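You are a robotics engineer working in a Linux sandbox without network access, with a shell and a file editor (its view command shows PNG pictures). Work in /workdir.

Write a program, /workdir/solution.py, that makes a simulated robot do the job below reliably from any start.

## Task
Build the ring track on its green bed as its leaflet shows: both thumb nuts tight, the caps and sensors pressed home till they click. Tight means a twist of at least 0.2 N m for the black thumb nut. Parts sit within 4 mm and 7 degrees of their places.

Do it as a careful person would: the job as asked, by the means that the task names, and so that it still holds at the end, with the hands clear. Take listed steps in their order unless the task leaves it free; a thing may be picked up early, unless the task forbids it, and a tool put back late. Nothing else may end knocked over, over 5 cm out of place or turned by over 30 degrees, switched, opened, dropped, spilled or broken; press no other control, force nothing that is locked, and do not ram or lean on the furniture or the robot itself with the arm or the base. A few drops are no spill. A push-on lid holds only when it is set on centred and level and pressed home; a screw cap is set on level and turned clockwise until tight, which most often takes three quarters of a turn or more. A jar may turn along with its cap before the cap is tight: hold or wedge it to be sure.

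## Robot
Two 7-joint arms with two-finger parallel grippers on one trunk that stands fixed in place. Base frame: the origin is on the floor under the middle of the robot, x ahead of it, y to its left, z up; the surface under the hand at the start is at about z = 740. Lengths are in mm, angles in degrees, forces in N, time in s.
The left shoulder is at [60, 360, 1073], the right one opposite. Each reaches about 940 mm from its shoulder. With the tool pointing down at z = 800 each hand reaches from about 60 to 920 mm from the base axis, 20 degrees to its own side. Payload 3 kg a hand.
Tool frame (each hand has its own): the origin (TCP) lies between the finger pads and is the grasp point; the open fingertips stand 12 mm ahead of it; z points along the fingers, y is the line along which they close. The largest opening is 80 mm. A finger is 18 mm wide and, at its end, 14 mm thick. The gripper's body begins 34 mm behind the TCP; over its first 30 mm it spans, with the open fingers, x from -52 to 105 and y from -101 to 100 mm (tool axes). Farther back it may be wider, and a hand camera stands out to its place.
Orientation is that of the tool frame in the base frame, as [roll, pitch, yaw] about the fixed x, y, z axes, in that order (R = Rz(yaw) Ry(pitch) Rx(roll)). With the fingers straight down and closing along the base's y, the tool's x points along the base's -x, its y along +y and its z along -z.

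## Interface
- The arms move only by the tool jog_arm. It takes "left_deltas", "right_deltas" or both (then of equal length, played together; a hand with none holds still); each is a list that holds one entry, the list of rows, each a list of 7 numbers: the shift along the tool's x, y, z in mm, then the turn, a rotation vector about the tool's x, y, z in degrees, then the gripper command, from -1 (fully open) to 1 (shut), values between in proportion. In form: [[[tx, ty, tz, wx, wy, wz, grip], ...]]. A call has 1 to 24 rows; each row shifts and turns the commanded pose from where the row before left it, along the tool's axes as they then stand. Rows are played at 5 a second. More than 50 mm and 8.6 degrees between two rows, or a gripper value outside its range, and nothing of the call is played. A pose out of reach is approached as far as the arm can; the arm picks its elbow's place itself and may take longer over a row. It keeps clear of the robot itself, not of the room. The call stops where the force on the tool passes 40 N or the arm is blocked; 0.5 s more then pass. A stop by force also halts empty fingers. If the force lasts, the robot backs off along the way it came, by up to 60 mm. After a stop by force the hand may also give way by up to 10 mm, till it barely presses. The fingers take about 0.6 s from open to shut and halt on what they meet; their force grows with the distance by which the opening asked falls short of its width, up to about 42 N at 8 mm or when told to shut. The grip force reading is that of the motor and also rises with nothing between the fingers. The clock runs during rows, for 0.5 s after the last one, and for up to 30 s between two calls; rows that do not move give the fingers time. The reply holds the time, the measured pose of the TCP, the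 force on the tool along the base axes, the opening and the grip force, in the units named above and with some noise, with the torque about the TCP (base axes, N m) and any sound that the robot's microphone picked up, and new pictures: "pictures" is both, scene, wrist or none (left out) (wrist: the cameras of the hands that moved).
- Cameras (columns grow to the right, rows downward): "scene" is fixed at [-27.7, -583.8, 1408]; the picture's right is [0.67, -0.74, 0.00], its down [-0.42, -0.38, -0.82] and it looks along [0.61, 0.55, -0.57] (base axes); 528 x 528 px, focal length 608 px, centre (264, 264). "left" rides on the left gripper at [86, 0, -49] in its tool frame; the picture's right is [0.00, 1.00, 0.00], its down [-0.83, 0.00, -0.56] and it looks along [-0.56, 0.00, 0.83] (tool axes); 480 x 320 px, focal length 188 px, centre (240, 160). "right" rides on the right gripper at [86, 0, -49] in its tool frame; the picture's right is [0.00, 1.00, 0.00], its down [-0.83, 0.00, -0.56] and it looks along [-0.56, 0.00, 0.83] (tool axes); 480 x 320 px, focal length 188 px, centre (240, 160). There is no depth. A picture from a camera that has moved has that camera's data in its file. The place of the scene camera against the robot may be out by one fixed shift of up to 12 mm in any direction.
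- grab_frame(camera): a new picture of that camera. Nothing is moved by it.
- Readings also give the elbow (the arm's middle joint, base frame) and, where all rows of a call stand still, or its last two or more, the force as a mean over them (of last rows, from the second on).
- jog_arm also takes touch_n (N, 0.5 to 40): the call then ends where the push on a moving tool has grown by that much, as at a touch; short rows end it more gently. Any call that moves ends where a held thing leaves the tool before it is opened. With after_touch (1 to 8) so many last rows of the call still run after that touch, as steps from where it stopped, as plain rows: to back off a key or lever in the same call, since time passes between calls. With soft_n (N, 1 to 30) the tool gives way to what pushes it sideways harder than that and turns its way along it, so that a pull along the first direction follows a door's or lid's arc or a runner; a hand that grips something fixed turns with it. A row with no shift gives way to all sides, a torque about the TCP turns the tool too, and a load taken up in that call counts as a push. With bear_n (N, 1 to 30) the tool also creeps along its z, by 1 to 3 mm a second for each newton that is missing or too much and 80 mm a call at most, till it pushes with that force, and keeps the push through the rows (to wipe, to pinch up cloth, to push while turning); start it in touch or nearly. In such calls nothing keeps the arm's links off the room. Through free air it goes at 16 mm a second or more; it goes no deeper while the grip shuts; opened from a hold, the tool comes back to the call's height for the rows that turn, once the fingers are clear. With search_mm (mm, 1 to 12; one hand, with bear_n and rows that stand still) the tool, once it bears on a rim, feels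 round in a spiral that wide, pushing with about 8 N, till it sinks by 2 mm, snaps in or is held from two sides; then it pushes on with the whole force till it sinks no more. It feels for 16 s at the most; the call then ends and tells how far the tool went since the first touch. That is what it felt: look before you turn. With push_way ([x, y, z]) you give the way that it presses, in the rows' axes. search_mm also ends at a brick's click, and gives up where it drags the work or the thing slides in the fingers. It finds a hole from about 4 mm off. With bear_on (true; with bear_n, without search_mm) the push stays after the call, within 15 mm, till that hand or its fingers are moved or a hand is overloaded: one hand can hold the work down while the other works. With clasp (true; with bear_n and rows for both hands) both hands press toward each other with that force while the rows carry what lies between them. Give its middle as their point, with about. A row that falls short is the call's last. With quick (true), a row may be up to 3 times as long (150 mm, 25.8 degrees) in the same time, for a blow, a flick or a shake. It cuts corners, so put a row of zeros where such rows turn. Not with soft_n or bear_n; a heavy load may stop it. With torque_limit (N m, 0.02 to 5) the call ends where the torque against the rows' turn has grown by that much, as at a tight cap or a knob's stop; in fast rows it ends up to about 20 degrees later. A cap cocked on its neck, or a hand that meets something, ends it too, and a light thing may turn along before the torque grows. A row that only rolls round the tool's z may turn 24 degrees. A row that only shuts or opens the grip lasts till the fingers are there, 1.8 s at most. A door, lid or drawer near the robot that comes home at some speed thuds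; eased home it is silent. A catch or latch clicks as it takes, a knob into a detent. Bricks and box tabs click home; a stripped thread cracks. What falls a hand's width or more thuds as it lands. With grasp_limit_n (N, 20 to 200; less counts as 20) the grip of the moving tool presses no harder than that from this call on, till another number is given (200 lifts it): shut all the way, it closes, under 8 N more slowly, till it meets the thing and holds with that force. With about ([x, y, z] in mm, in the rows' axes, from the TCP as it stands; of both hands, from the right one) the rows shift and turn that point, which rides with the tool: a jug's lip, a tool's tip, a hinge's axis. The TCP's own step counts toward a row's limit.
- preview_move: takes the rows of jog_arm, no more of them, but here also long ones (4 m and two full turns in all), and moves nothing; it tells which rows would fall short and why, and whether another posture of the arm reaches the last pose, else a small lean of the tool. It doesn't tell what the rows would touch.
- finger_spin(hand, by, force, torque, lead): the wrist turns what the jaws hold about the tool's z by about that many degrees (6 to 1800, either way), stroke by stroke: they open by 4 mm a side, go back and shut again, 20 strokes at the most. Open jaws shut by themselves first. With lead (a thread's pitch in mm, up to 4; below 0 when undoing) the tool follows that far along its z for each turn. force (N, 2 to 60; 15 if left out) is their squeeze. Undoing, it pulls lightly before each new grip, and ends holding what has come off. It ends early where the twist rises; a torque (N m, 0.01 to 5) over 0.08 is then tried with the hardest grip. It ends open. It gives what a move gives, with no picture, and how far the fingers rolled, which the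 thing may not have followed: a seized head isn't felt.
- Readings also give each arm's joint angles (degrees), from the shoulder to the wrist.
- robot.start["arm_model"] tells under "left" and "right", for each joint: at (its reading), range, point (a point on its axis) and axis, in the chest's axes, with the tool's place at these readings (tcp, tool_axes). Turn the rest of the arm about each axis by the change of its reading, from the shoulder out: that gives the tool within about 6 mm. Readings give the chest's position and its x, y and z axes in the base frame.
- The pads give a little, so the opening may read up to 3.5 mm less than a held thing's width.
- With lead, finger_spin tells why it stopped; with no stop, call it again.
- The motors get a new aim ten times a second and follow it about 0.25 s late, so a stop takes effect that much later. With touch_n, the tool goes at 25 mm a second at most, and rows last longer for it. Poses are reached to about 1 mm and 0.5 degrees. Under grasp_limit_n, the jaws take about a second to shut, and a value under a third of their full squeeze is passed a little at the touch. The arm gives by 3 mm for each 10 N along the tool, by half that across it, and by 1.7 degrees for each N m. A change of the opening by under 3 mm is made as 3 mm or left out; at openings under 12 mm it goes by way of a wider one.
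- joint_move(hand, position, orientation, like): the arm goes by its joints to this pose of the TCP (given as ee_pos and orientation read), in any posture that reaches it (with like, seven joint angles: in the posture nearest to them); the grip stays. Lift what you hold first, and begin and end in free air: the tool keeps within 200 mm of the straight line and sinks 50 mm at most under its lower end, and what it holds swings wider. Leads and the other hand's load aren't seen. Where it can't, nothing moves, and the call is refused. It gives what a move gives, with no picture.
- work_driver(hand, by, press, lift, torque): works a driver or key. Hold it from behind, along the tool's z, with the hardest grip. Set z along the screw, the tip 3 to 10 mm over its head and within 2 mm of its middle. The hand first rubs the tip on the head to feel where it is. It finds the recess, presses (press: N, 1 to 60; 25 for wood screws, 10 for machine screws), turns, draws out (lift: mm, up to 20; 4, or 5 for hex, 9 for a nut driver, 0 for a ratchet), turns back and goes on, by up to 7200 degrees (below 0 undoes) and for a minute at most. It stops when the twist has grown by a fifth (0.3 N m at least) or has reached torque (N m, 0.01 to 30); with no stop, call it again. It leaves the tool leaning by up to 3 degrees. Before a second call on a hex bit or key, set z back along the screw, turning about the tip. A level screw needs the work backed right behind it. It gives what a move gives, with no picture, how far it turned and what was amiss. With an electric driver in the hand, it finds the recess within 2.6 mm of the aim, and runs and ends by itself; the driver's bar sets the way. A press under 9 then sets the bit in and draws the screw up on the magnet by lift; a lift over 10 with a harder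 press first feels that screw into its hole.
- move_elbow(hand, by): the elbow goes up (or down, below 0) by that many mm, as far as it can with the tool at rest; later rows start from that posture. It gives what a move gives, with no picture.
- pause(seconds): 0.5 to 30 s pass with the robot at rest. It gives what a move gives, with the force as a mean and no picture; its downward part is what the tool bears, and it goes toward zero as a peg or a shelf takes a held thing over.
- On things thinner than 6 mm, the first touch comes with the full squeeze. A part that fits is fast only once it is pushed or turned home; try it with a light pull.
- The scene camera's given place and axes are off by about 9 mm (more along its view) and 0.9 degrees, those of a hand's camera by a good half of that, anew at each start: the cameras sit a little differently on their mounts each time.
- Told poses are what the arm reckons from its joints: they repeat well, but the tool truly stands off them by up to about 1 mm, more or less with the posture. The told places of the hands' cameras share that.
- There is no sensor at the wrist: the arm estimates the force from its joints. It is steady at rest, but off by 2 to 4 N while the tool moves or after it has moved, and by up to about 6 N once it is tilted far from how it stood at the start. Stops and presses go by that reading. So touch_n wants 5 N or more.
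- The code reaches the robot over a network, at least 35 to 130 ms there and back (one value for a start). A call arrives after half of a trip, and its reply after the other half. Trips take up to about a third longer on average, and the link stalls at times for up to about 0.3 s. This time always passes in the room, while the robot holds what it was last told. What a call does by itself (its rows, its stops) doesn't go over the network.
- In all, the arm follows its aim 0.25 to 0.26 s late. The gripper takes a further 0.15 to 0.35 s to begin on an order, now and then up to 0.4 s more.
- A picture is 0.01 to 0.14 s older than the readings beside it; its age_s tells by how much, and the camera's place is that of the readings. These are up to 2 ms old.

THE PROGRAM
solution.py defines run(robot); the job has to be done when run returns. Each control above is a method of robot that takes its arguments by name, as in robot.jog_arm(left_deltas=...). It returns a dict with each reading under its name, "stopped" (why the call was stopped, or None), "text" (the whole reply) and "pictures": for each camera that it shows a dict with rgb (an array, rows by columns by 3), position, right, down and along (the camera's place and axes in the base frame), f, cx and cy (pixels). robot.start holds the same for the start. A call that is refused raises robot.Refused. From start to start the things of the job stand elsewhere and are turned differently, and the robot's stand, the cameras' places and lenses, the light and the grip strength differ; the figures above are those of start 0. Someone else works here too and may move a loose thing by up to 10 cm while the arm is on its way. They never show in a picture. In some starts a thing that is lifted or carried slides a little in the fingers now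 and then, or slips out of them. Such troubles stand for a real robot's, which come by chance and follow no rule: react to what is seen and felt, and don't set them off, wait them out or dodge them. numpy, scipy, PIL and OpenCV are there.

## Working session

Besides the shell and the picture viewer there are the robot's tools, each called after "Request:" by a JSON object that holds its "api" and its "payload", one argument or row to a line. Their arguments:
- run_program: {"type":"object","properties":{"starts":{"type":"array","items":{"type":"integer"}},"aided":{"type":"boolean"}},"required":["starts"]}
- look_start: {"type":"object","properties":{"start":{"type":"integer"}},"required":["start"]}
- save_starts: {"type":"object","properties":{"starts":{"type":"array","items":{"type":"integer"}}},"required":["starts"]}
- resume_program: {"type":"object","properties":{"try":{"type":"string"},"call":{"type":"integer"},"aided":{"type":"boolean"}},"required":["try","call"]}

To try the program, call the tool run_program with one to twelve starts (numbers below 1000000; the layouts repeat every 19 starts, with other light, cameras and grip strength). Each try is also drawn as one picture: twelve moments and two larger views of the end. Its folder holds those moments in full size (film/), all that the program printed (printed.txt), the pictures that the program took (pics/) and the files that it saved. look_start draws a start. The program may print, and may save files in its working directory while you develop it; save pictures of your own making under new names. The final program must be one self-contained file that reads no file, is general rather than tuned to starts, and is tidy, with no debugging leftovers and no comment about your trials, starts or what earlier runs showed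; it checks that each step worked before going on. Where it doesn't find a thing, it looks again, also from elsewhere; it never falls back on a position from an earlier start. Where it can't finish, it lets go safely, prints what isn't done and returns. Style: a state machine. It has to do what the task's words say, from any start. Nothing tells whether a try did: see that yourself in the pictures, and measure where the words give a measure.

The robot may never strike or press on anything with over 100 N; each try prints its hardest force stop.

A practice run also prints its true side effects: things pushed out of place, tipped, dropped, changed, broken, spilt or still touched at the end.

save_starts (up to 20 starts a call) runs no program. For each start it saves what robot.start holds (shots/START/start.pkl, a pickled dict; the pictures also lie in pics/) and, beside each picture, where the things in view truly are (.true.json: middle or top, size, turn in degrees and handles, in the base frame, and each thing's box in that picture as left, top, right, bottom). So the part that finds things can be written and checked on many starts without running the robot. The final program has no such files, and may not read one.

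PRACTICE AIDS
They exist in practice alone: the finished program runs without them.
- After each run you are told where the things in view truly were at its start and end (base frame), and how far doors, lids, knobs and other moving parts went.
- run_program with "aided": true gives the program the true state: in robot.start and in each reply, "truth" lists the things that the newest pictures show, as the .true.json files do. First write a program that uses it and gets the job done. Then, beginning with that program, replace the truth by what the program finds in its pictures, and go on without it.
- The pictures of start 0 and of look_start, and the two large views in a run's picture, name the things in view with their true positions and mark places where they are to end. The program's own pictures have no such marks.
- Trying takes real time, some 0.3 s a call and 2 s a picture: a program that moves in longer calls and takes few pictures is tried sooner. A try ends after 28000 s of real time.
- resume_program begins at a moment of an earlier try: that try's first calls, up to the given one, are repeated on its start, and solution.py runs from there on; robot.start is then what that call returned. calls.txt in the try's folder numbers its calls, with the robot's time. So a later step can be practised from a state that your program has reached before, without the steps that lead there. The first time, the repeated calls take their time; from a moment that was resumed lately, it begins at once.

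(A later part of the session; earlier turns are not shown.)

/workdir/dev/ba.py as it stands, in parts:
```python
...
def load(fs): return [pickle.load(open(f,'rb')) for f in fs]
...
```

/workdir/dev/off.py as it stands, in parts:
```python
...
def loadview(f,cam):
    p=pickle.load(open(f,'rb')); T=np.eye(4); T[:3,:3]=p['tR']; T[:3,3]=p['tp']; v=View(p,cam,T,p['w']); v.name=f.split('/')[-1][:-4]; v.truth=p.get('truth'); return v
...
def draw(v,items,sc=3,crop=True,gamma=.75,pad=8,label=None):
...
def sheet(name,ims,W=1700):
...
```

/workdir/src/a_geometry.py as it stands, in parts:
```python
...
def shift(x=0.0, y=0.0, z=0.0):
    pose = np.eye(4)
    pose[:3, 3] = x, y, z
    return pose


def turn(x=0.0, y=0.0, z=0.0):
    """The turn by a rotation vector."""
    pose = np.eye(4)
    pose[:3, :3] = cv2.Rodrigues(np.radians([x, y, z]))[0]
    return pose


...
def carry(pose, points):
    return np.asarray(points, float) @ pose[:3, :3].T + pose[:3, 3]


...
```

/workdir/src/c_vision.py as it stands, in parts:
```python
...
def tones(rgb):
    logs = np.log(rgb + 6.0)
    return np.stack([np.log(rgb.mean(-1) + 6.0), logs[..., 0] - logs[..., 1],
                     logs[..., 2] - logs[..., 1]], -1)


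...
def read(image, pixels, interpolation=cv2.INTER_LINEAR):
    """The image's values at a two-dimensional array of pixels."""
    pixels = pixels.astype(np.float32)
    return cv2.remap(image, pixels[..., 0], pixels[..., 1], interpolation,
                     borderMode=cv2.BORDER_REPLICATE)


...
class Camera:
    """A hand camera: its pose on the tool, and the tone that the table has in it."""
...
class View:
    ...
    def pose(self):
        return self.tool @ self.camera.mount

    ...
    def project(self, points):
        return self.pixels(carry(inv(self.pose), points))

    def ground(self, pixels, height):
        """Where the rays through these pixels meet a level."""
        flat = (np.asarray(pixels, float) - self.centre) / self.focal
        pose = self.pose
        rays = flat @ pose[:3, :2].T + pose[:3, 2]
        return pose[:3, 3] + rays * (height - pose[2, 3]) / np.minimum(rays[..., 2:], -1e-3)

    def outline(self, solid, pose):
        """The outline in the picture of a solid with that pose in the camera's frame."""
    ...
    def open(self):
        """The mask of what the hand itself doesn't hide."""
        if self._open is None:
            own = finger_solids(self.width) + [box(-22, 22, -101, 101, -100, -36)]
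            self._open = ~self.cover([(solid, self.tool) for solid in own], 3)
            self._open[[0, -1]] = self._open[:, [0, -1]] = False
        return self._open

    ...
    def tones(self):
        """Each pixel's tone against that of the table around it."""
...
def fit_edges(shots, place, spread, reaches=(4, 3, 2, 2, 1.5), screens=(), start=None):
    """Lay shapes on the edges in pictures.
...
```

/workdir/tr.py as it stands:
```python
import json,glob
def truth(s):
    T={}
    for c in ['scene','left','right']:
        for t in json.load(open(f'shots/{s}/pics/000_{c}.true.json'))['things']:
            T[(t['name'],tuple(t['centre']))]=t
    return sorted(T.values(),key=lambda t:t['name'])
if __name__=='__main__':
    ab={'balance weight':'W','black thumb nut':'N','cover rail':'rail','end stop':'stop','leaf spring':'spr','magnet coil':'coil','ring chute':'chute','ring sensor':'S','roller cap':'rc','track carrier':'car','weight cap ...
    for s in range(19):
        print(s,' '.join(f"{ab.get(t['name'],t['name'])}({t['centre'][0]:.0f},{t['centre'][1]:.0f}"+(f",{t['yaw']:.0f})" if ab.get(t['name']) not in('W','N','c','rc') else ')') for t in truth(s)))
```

View /workdir/v/a.png

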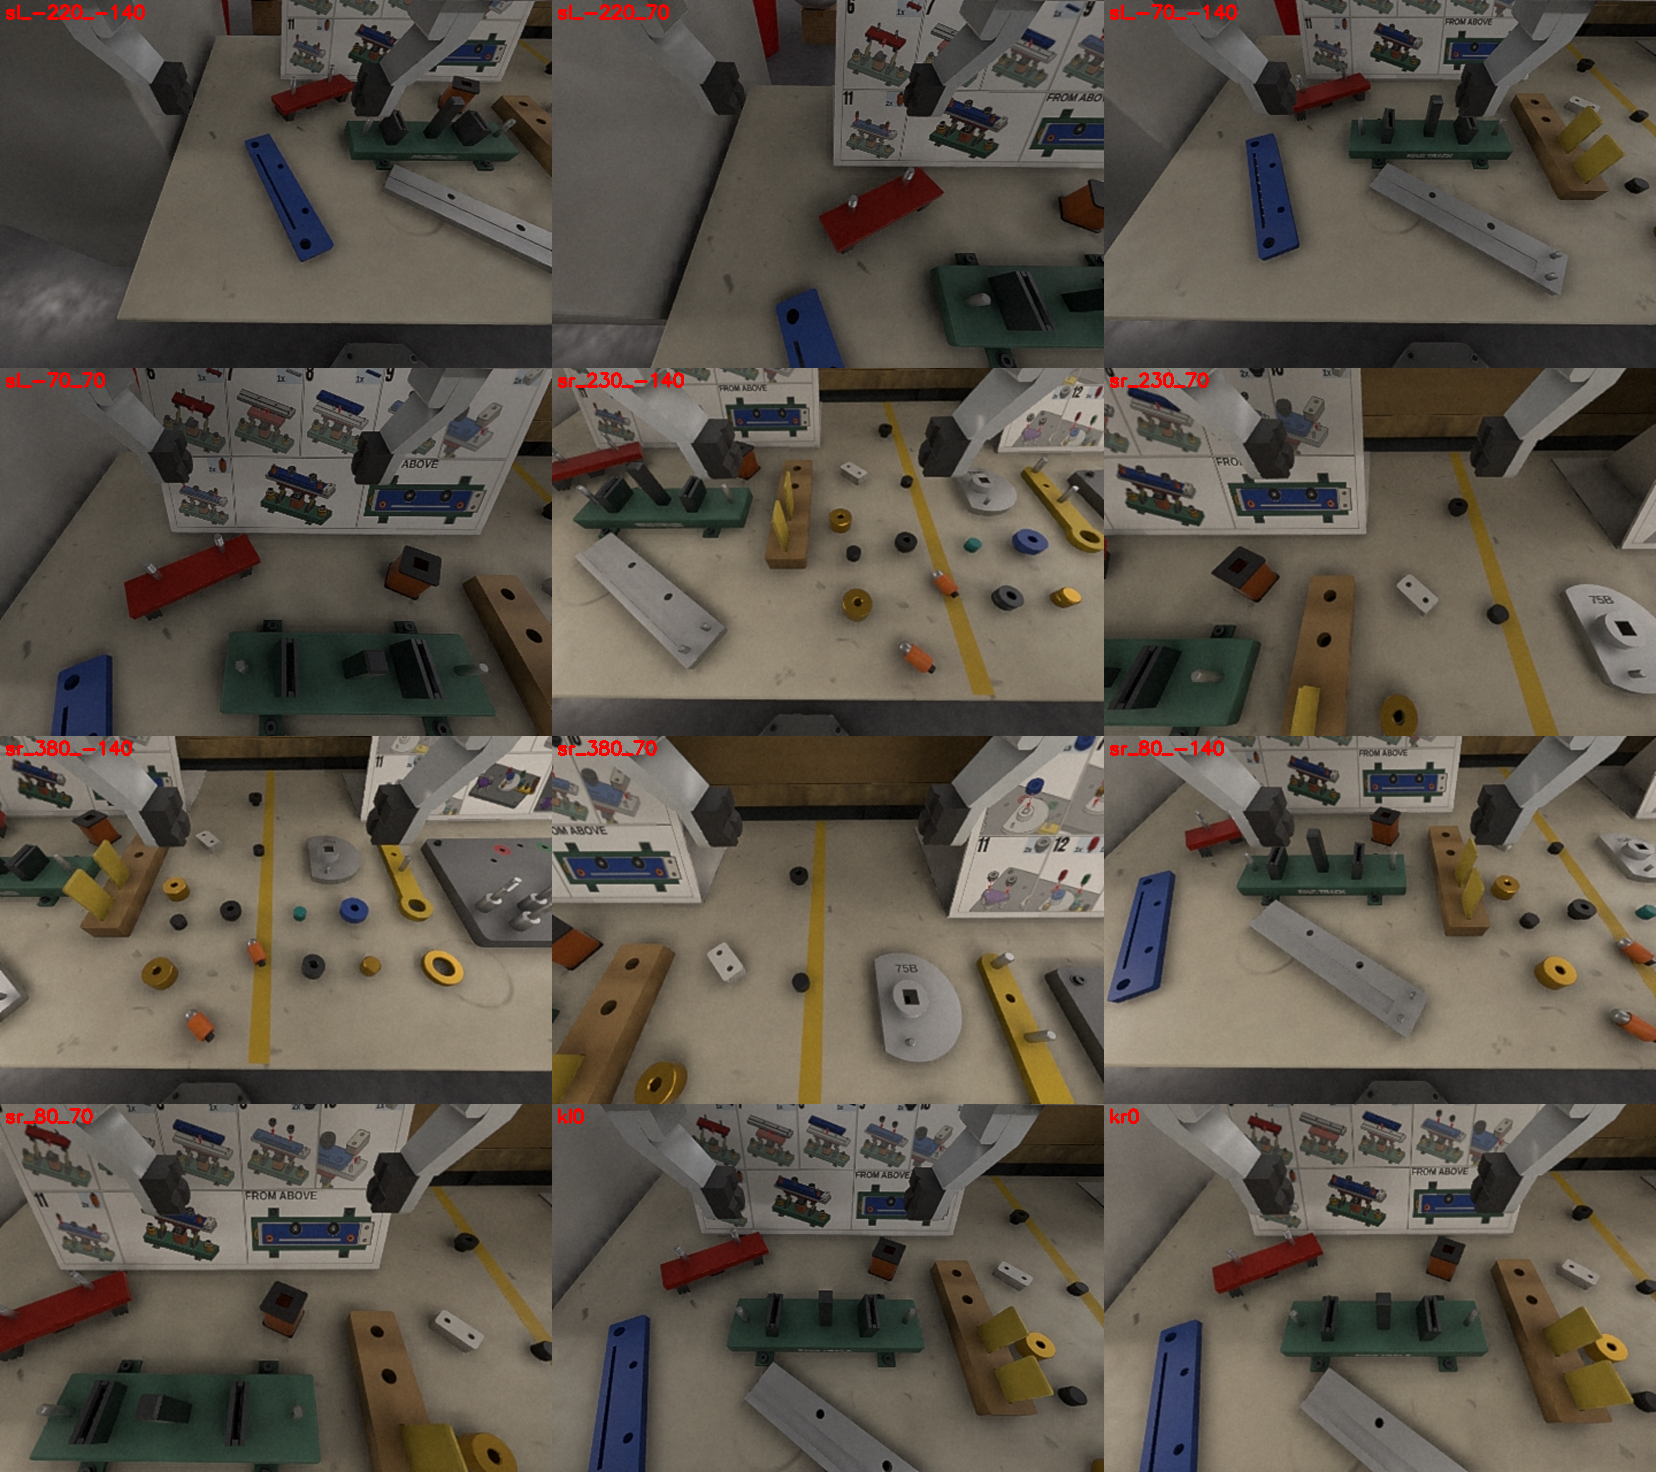

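View /workdir/start0/pics/000_scene.png

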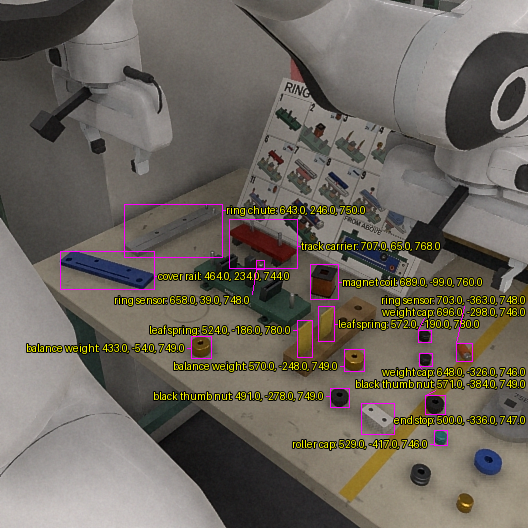

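```bash
cd /workdir && cat >> dev/off.py <<'EOF'
NAMES={'balance weight':'WEIGHT','black thumb nut':'NUT','cover rail':'RAIL','end stop':'STOP','magnet coil':'COIL','ring chute':'CHUTE','track carrier':'CARRIER','weight cap':'CAP','leaf spring':'SPRING','ring sensor':'SENSOR'}
def load006(s,pats=('s?_*','k?0')):
    cal=pickle.load(open('/workdir/dev/cal006.pkl','rb')); cams={k:Camera(cal[s,k][0],cal[s,k][2]) for k in 'lr'}
    fs=[f for p in pats for f in glob.glob(f'/workdir/runs/006_start{s}/{p}.pkl')]
    V=[loadview(f,cams[f.split('/')[-1][1]]) for f in sorted(fs)]
    return V,cal[s,'r'][1]
EOF
cat > dev/t_col.py <<'EOF'
exec(open('/workdir/dev/off.py').read())
from collections import defaultdict
S=defaultdict(list); P={}; ims=[]
for s in range(95,105):
    V,bed=load006(s); items=[('BED',BED,bed),('RACK',RACK,bed@shift(178,0,0))]
    for t in truth(s%19):
        if t['name'] not in NAMES: continue
        n=NAMES[t['name']]; sh=globals()[n]; c=np.array(t['centre'])
        vs=sorted(V,key=lambda v:norm(v.pose[:2,3]+[40,0]-c[:2]))[:3]
        if n=='SENSOR': H=[shift(c[0],c[1],748)@turn(z=a)@turn(y=90)@shift(z=-16.5) for a in range(0,360,30)]
        else: H=[shift(c[0],c[1],t['foot_top_z'][0])@turn(z=t['yaw'])]
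        best=None
        for T in H:
            f=lambda x:shift(x[0]+c[0],x[1]+c[1],.5)@turn(z=x[2])@shift(-c[0],-c[1])@T
            x,q=fit_edges([(v,sh) for v in vs],lambda x:[inv(v.pose)@f(x) for v in vs],[3,3,15])
            if best is None or q>best[0]: best=(q,f(x))
        items.append((n,sh,best[1]))
        if best[0]<.4: print(s,n,round(best[0],2))
    P[s]=[(n,T) for n,_,T in items]
    for v in V:
        lab=np.zeros(v.rgb.shape[:2],np.uint8); L=[]
        for n,sh,T in items:
            for so in sh.solids:
                c=carry(T,so.corners.mean(0)); L.append(((round(c[2]),-norm(c-v.pose[:3,3])),n,so,T))
        L.sort(key=lambda a:a[0])
        for i,(k,n,so,T) in enumerate(L): cv2.fillConvexPoly(lab,np.round(v.outline(so,inv(v.pose)@T)*16).astype(np.int32),i+1,shift=4)
        for i,(k,n,so,T) in enumerate(L):
            if -k[1]>320: continue
            m=cv2.erode(((lab==i+1)&v.open).astype(np.uint8),np.ones((4,4),np.uint8))>0
            if m.any(): S[so.paint,n].append(v.tones[m][::1+m.sum()//200])
        g=carry(inv(bed),v.ground(np.dstack(np.meshgrid(np.arange(480),np.arange(320))),740))
        m=(g[...,0]>-360)&(g[...,0]<355)&(g[...,1]>-220)&(g[...,1]<135)&v.open&(cv2.dilate(lab,np.ones((5,5),np.uint8))==0)
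        S['table',''].append(v.tones[m][::50])
        m=(abs(g[...,0]-375)<4)&(abs(g[...,1])<220)&v.open&(lab==0); S['tape',''].append(v.tones[m][::10])
pickle.dump(P,open('dev/poses006.pkl','wb')); S={k:np.vstack(a) for k,a in S.items()}; pickle.dump(S,open('dev/tones006.pkl','wb'))
for k in sorted(S):
    a=S[k]; print(f'{k[0]:7s}{k[1]:8s}{len(a):6d}',*[np.percentile(a[:,j],[3,15,50,85,97]) for j in range(3)])
EOF
python dev/t_col.py
```

```text
99 SPRING 0.34
99 CAP 0.37
99 CAP 0.39
102 SPRING 0.38
103 SPRING 0.39
104 SPRING 0.36
blue   RAIL      3271 [-0.65 -0.56 -0.46 -0.33 -0.22] [-0.44 -0.4  -0.36 -0.29 -0.18] [0.51 0.63 0.68 0.72 0.74]
brass  WEIGHT   11296 [-0.86 -0.75 -0.54 -0.31 -0.11] [0.15 0.19 0.21 0.23 0.26] [-1.19 -1.01 -0.89 -0.68 -0.44]
copper COIL      4474 [-0.91 -0.81 -0.72 -0.63 -0.55] [0.39 0.48 0.56 0.61 0.64] [-0.76 -0.68 -0.53 -0.35 -0.23]
dark   BED      33735 [-2.11 -1.58 -1.17 -0.67 -0.46] [-0.45 -0.33 -0.11 -0.06 -0.02] [-0.07 -0.    0.08  0.15  0.19]
dark   CAP       8754 [-1.54 -1.29 -1.13 -0.91 -0.54] [-0.06 -0.05 -0.02  0.    0.03] [-0.02  0.03  0.09  0.13  0.15]
dark   CARRIER   1279 [-1.45 -1.23 -1.06 -0.93 -0.76] [-0.06 -0.04  0.    0.09  0.27] [-0.04 -0.    0.03  0.06  0.08]
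dark   COIL      6182 [-1.19 -1.13 -0.98 -0.83 -0.65] [-0.07 -0.05 -0.03 -0.    0.05] [0.02 0.07 0.11 0.13 0.15]
dark   NUT       7943 [-1.52 -1.25 -1.1  -0.95 -0.69] [-0.07 -0.05 -0.03  0.    0.05] [-0.06  0.03  0.1   0.13  0.14]
dark   SENSOR     302 [-1.85 -1.51 -1.24 -0.99 -0.73] [-0.04  0.02  0.14  0.37  0.51] [-0.34 -0.19 -0.01  0.06  0.09]
green  BED      32097 [-1.61 -1.22 -0.84 -0.48 -0.27] [-0.4  -0.37 -0.29 -0.1  -0.06] [-0.06 -0.03 -0.    0.12  0.16]
grey   CHUTE     5693 [-0.19 -0.03  0.07  0.21  0.44] [-0.06 -0.05 -0.05 -0.04 -0.03] [0.07 0.1  0.11 0.12 0.13]
hole   CHUTE      702 [-2.6  -2.36 -1.18 -0.82 -0.53] [-0.13 -0.06 -0.03  0.01  0.06] [-0.05  0.01  0.05  0.1   0.16]
hole   COIL      2838 [-2.47 -2.22 -1.91 -1.53 -1.05] [0.01 0.23 0.7  0.92 1.04] [-0.47 -0.33 -0.11  0.06  0.14]
hole   NUT        579 [-2.9  -2.73 -2.48 -2.09 -1.81] [-0.16 -0.09 -0.03  0.03  0.1 ] [-0.05  0.03  0.09  0.15  0.22]
hole   RACK      2897 [-2.47 -2.04 -1.5  -1.03 -0.7 ] [0.17 0.21 0.26 0.34 0.42] [-0.64 -0.52 -0.4  -0.25 -0.  ]
hole   RAIL      1926 [-2.22 -1.87 -1.49 -1.19 -0.95] [-0.62 -0.53 -0.39 -0.19 -0.05] [0.28 0.58 0.8  0.91 1.01]
hole   STOP       108 [-2.55 -1.35 -0.9  -0.45 -0.16] [-0.09 -0.05 -0.03  0.02  0.04] [-0.07  0.01  0.06  0.09  0.12]
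hole   WEIGHT    1172 [-2.59 -2.07 -1.48 -0.87 -0.32] [0.09 0.19 0.3  0.45 0.57] [-1.26 -1.11 -0.85 -0.41  0.02]
orange SENSOR    7836 [-0.64 -0.43 -0.26 -0.14 -0.06] [0.43 0.51 0.56 0.59 0.61] [-0.68 -0.61 -0.49 -0.36 -0.25]
red    CARRIER   9003 [-0.98 -0.84 -0.69 -0.54 -0.31] [0.89 1.08 1.2  1.27 1.33] [-0.19 -0.13 -0.08 -0.02  0.02]
steel  BED       9700 [-0.97 -0.7  -0.29  0.03  0.26] [-0.36 -0.22 -0.07 -0.03  0.  ] [-0.03  0.    0.04  0.1   0.12]
steel  CARRIER   7001 [-0.78 -0.5  -0.    0.26  0.48] [-0.06 -0.05 -0.01  0.34  0.68] [0.03 0.07 0.11 0.12 0.13]
steel  CHUTE      611 [-0.44 -0.27 -0.05  0.1   0.3 ] [-0.06 -0.05 -0.04 -0.03 -0.02] [0.08 0.09 0.11 0.12 0.14]
steel  SENSOR    2112 [-0.66 -0.42 -0.17  0.1   0.31] [-0.05 -0.04 -0.02  0.02  0.11] [-0.18  0.01  0.09  0.11  0.12]
table           99624 [-0.28 -0.08  0.02  0.06  0.1 ] [-0.01 -0.01  0.    0.01  0.01] [-0.02 -0.01 -0.    0.01  0.01]
tape             6660 [-0.22 -0.1   0.01  0.06  0.1 ] [-0.01 -0.    0.01  0.07  0.11] [-0.49 -0.26 -0.03  0.    0.01]
white  STOP      4793 [-0.44 -0.05  0.24  0.31  0.42] [-0.04 -0.03 -0.03 -0.02  0.01] [0.01 0.06 0.08 0.09 0.1 ]
wood   RACK      9592 [-0.86 -0.5  -0.27 -0.14 -0.06] [0.14 0.16 0.18 0.2  0.21] [-0.35 -0.32 -0.27 -0.23 -0.19]
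yellow SPRING   19828 [-0.71 -0.52 -0.32 -0.07  0.14] [0.08 0.1  0.12 0.15 0.2 ] [-0.89 -0.85 -0.77 -0.47 -0.31]
```

```bash
cd /workdir && python -c "
from tr import truth
for s in (7,8,2):
  for t in truth(s):
    if t['name'] in('bending roller','wire former','ring track leaflet'): print(t)
" && cat > dev/t2.py <<'EOF'
exec(open('/workdir/dev/off.py').read())
P=pickle.load(open('dev/poses006.pkl','rb')); ims=[]
for s in (97,100,102,104):
    V,bed=load006(s,('s?_*','k??'))
    for n,T in P[s]:
        if n in('COIL','CAP','SPRING'):
            vs=[v for v in V if (abs(v.project(T[:3,3])-[240,180])<[200,110]).all()]
            for v in sorted(vs,key=lambda v:norm(v.pose[:3,3]-T[:3,3]))[:2]: ims.append(draw(v,[(globals()[n],T)],4,label=''))
    if s==97:
        for v in V:
            if v.name in('sr_80_-140','sr_230_-140','sr_230_70'): ims.append(draw(v,[(RACK,P[s][1][1])],3))
ims.sort(key=lambda i:i.shape[0])
sheet('a',ims)
EOF
python dev/t2.py
```

```text
{'name': 'bending roller', 'centre': [509.0, -427.0, 747.0], 'size': [24.0, 23.0, 14.0], 'yaw': -90.0, 'tilt': 0, 'foot_top_z': [740.0, 754.0], 'box': [147, 97, 164, 113]}
{'name': 'wire former', 'centre': [534.0, -426.0, 751.0], 'size': [76.0, 100.0, 22.0], 'yaw': -90.0, 'tilt': 0, 'foot_top_z': [740.0, 762.0], 'box': [130, 4, 193, 89]}
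{'name': 'ring track leaflet', 'centre': [756.0, 140.0, 873.0], 'size': [420.0, 193.0, 265.0], 'yaw': -90.0, 'tilt': 0, 'foot_top_z': [740.0, 1005.0], 'box': [340, 137, 480, 289]}
```

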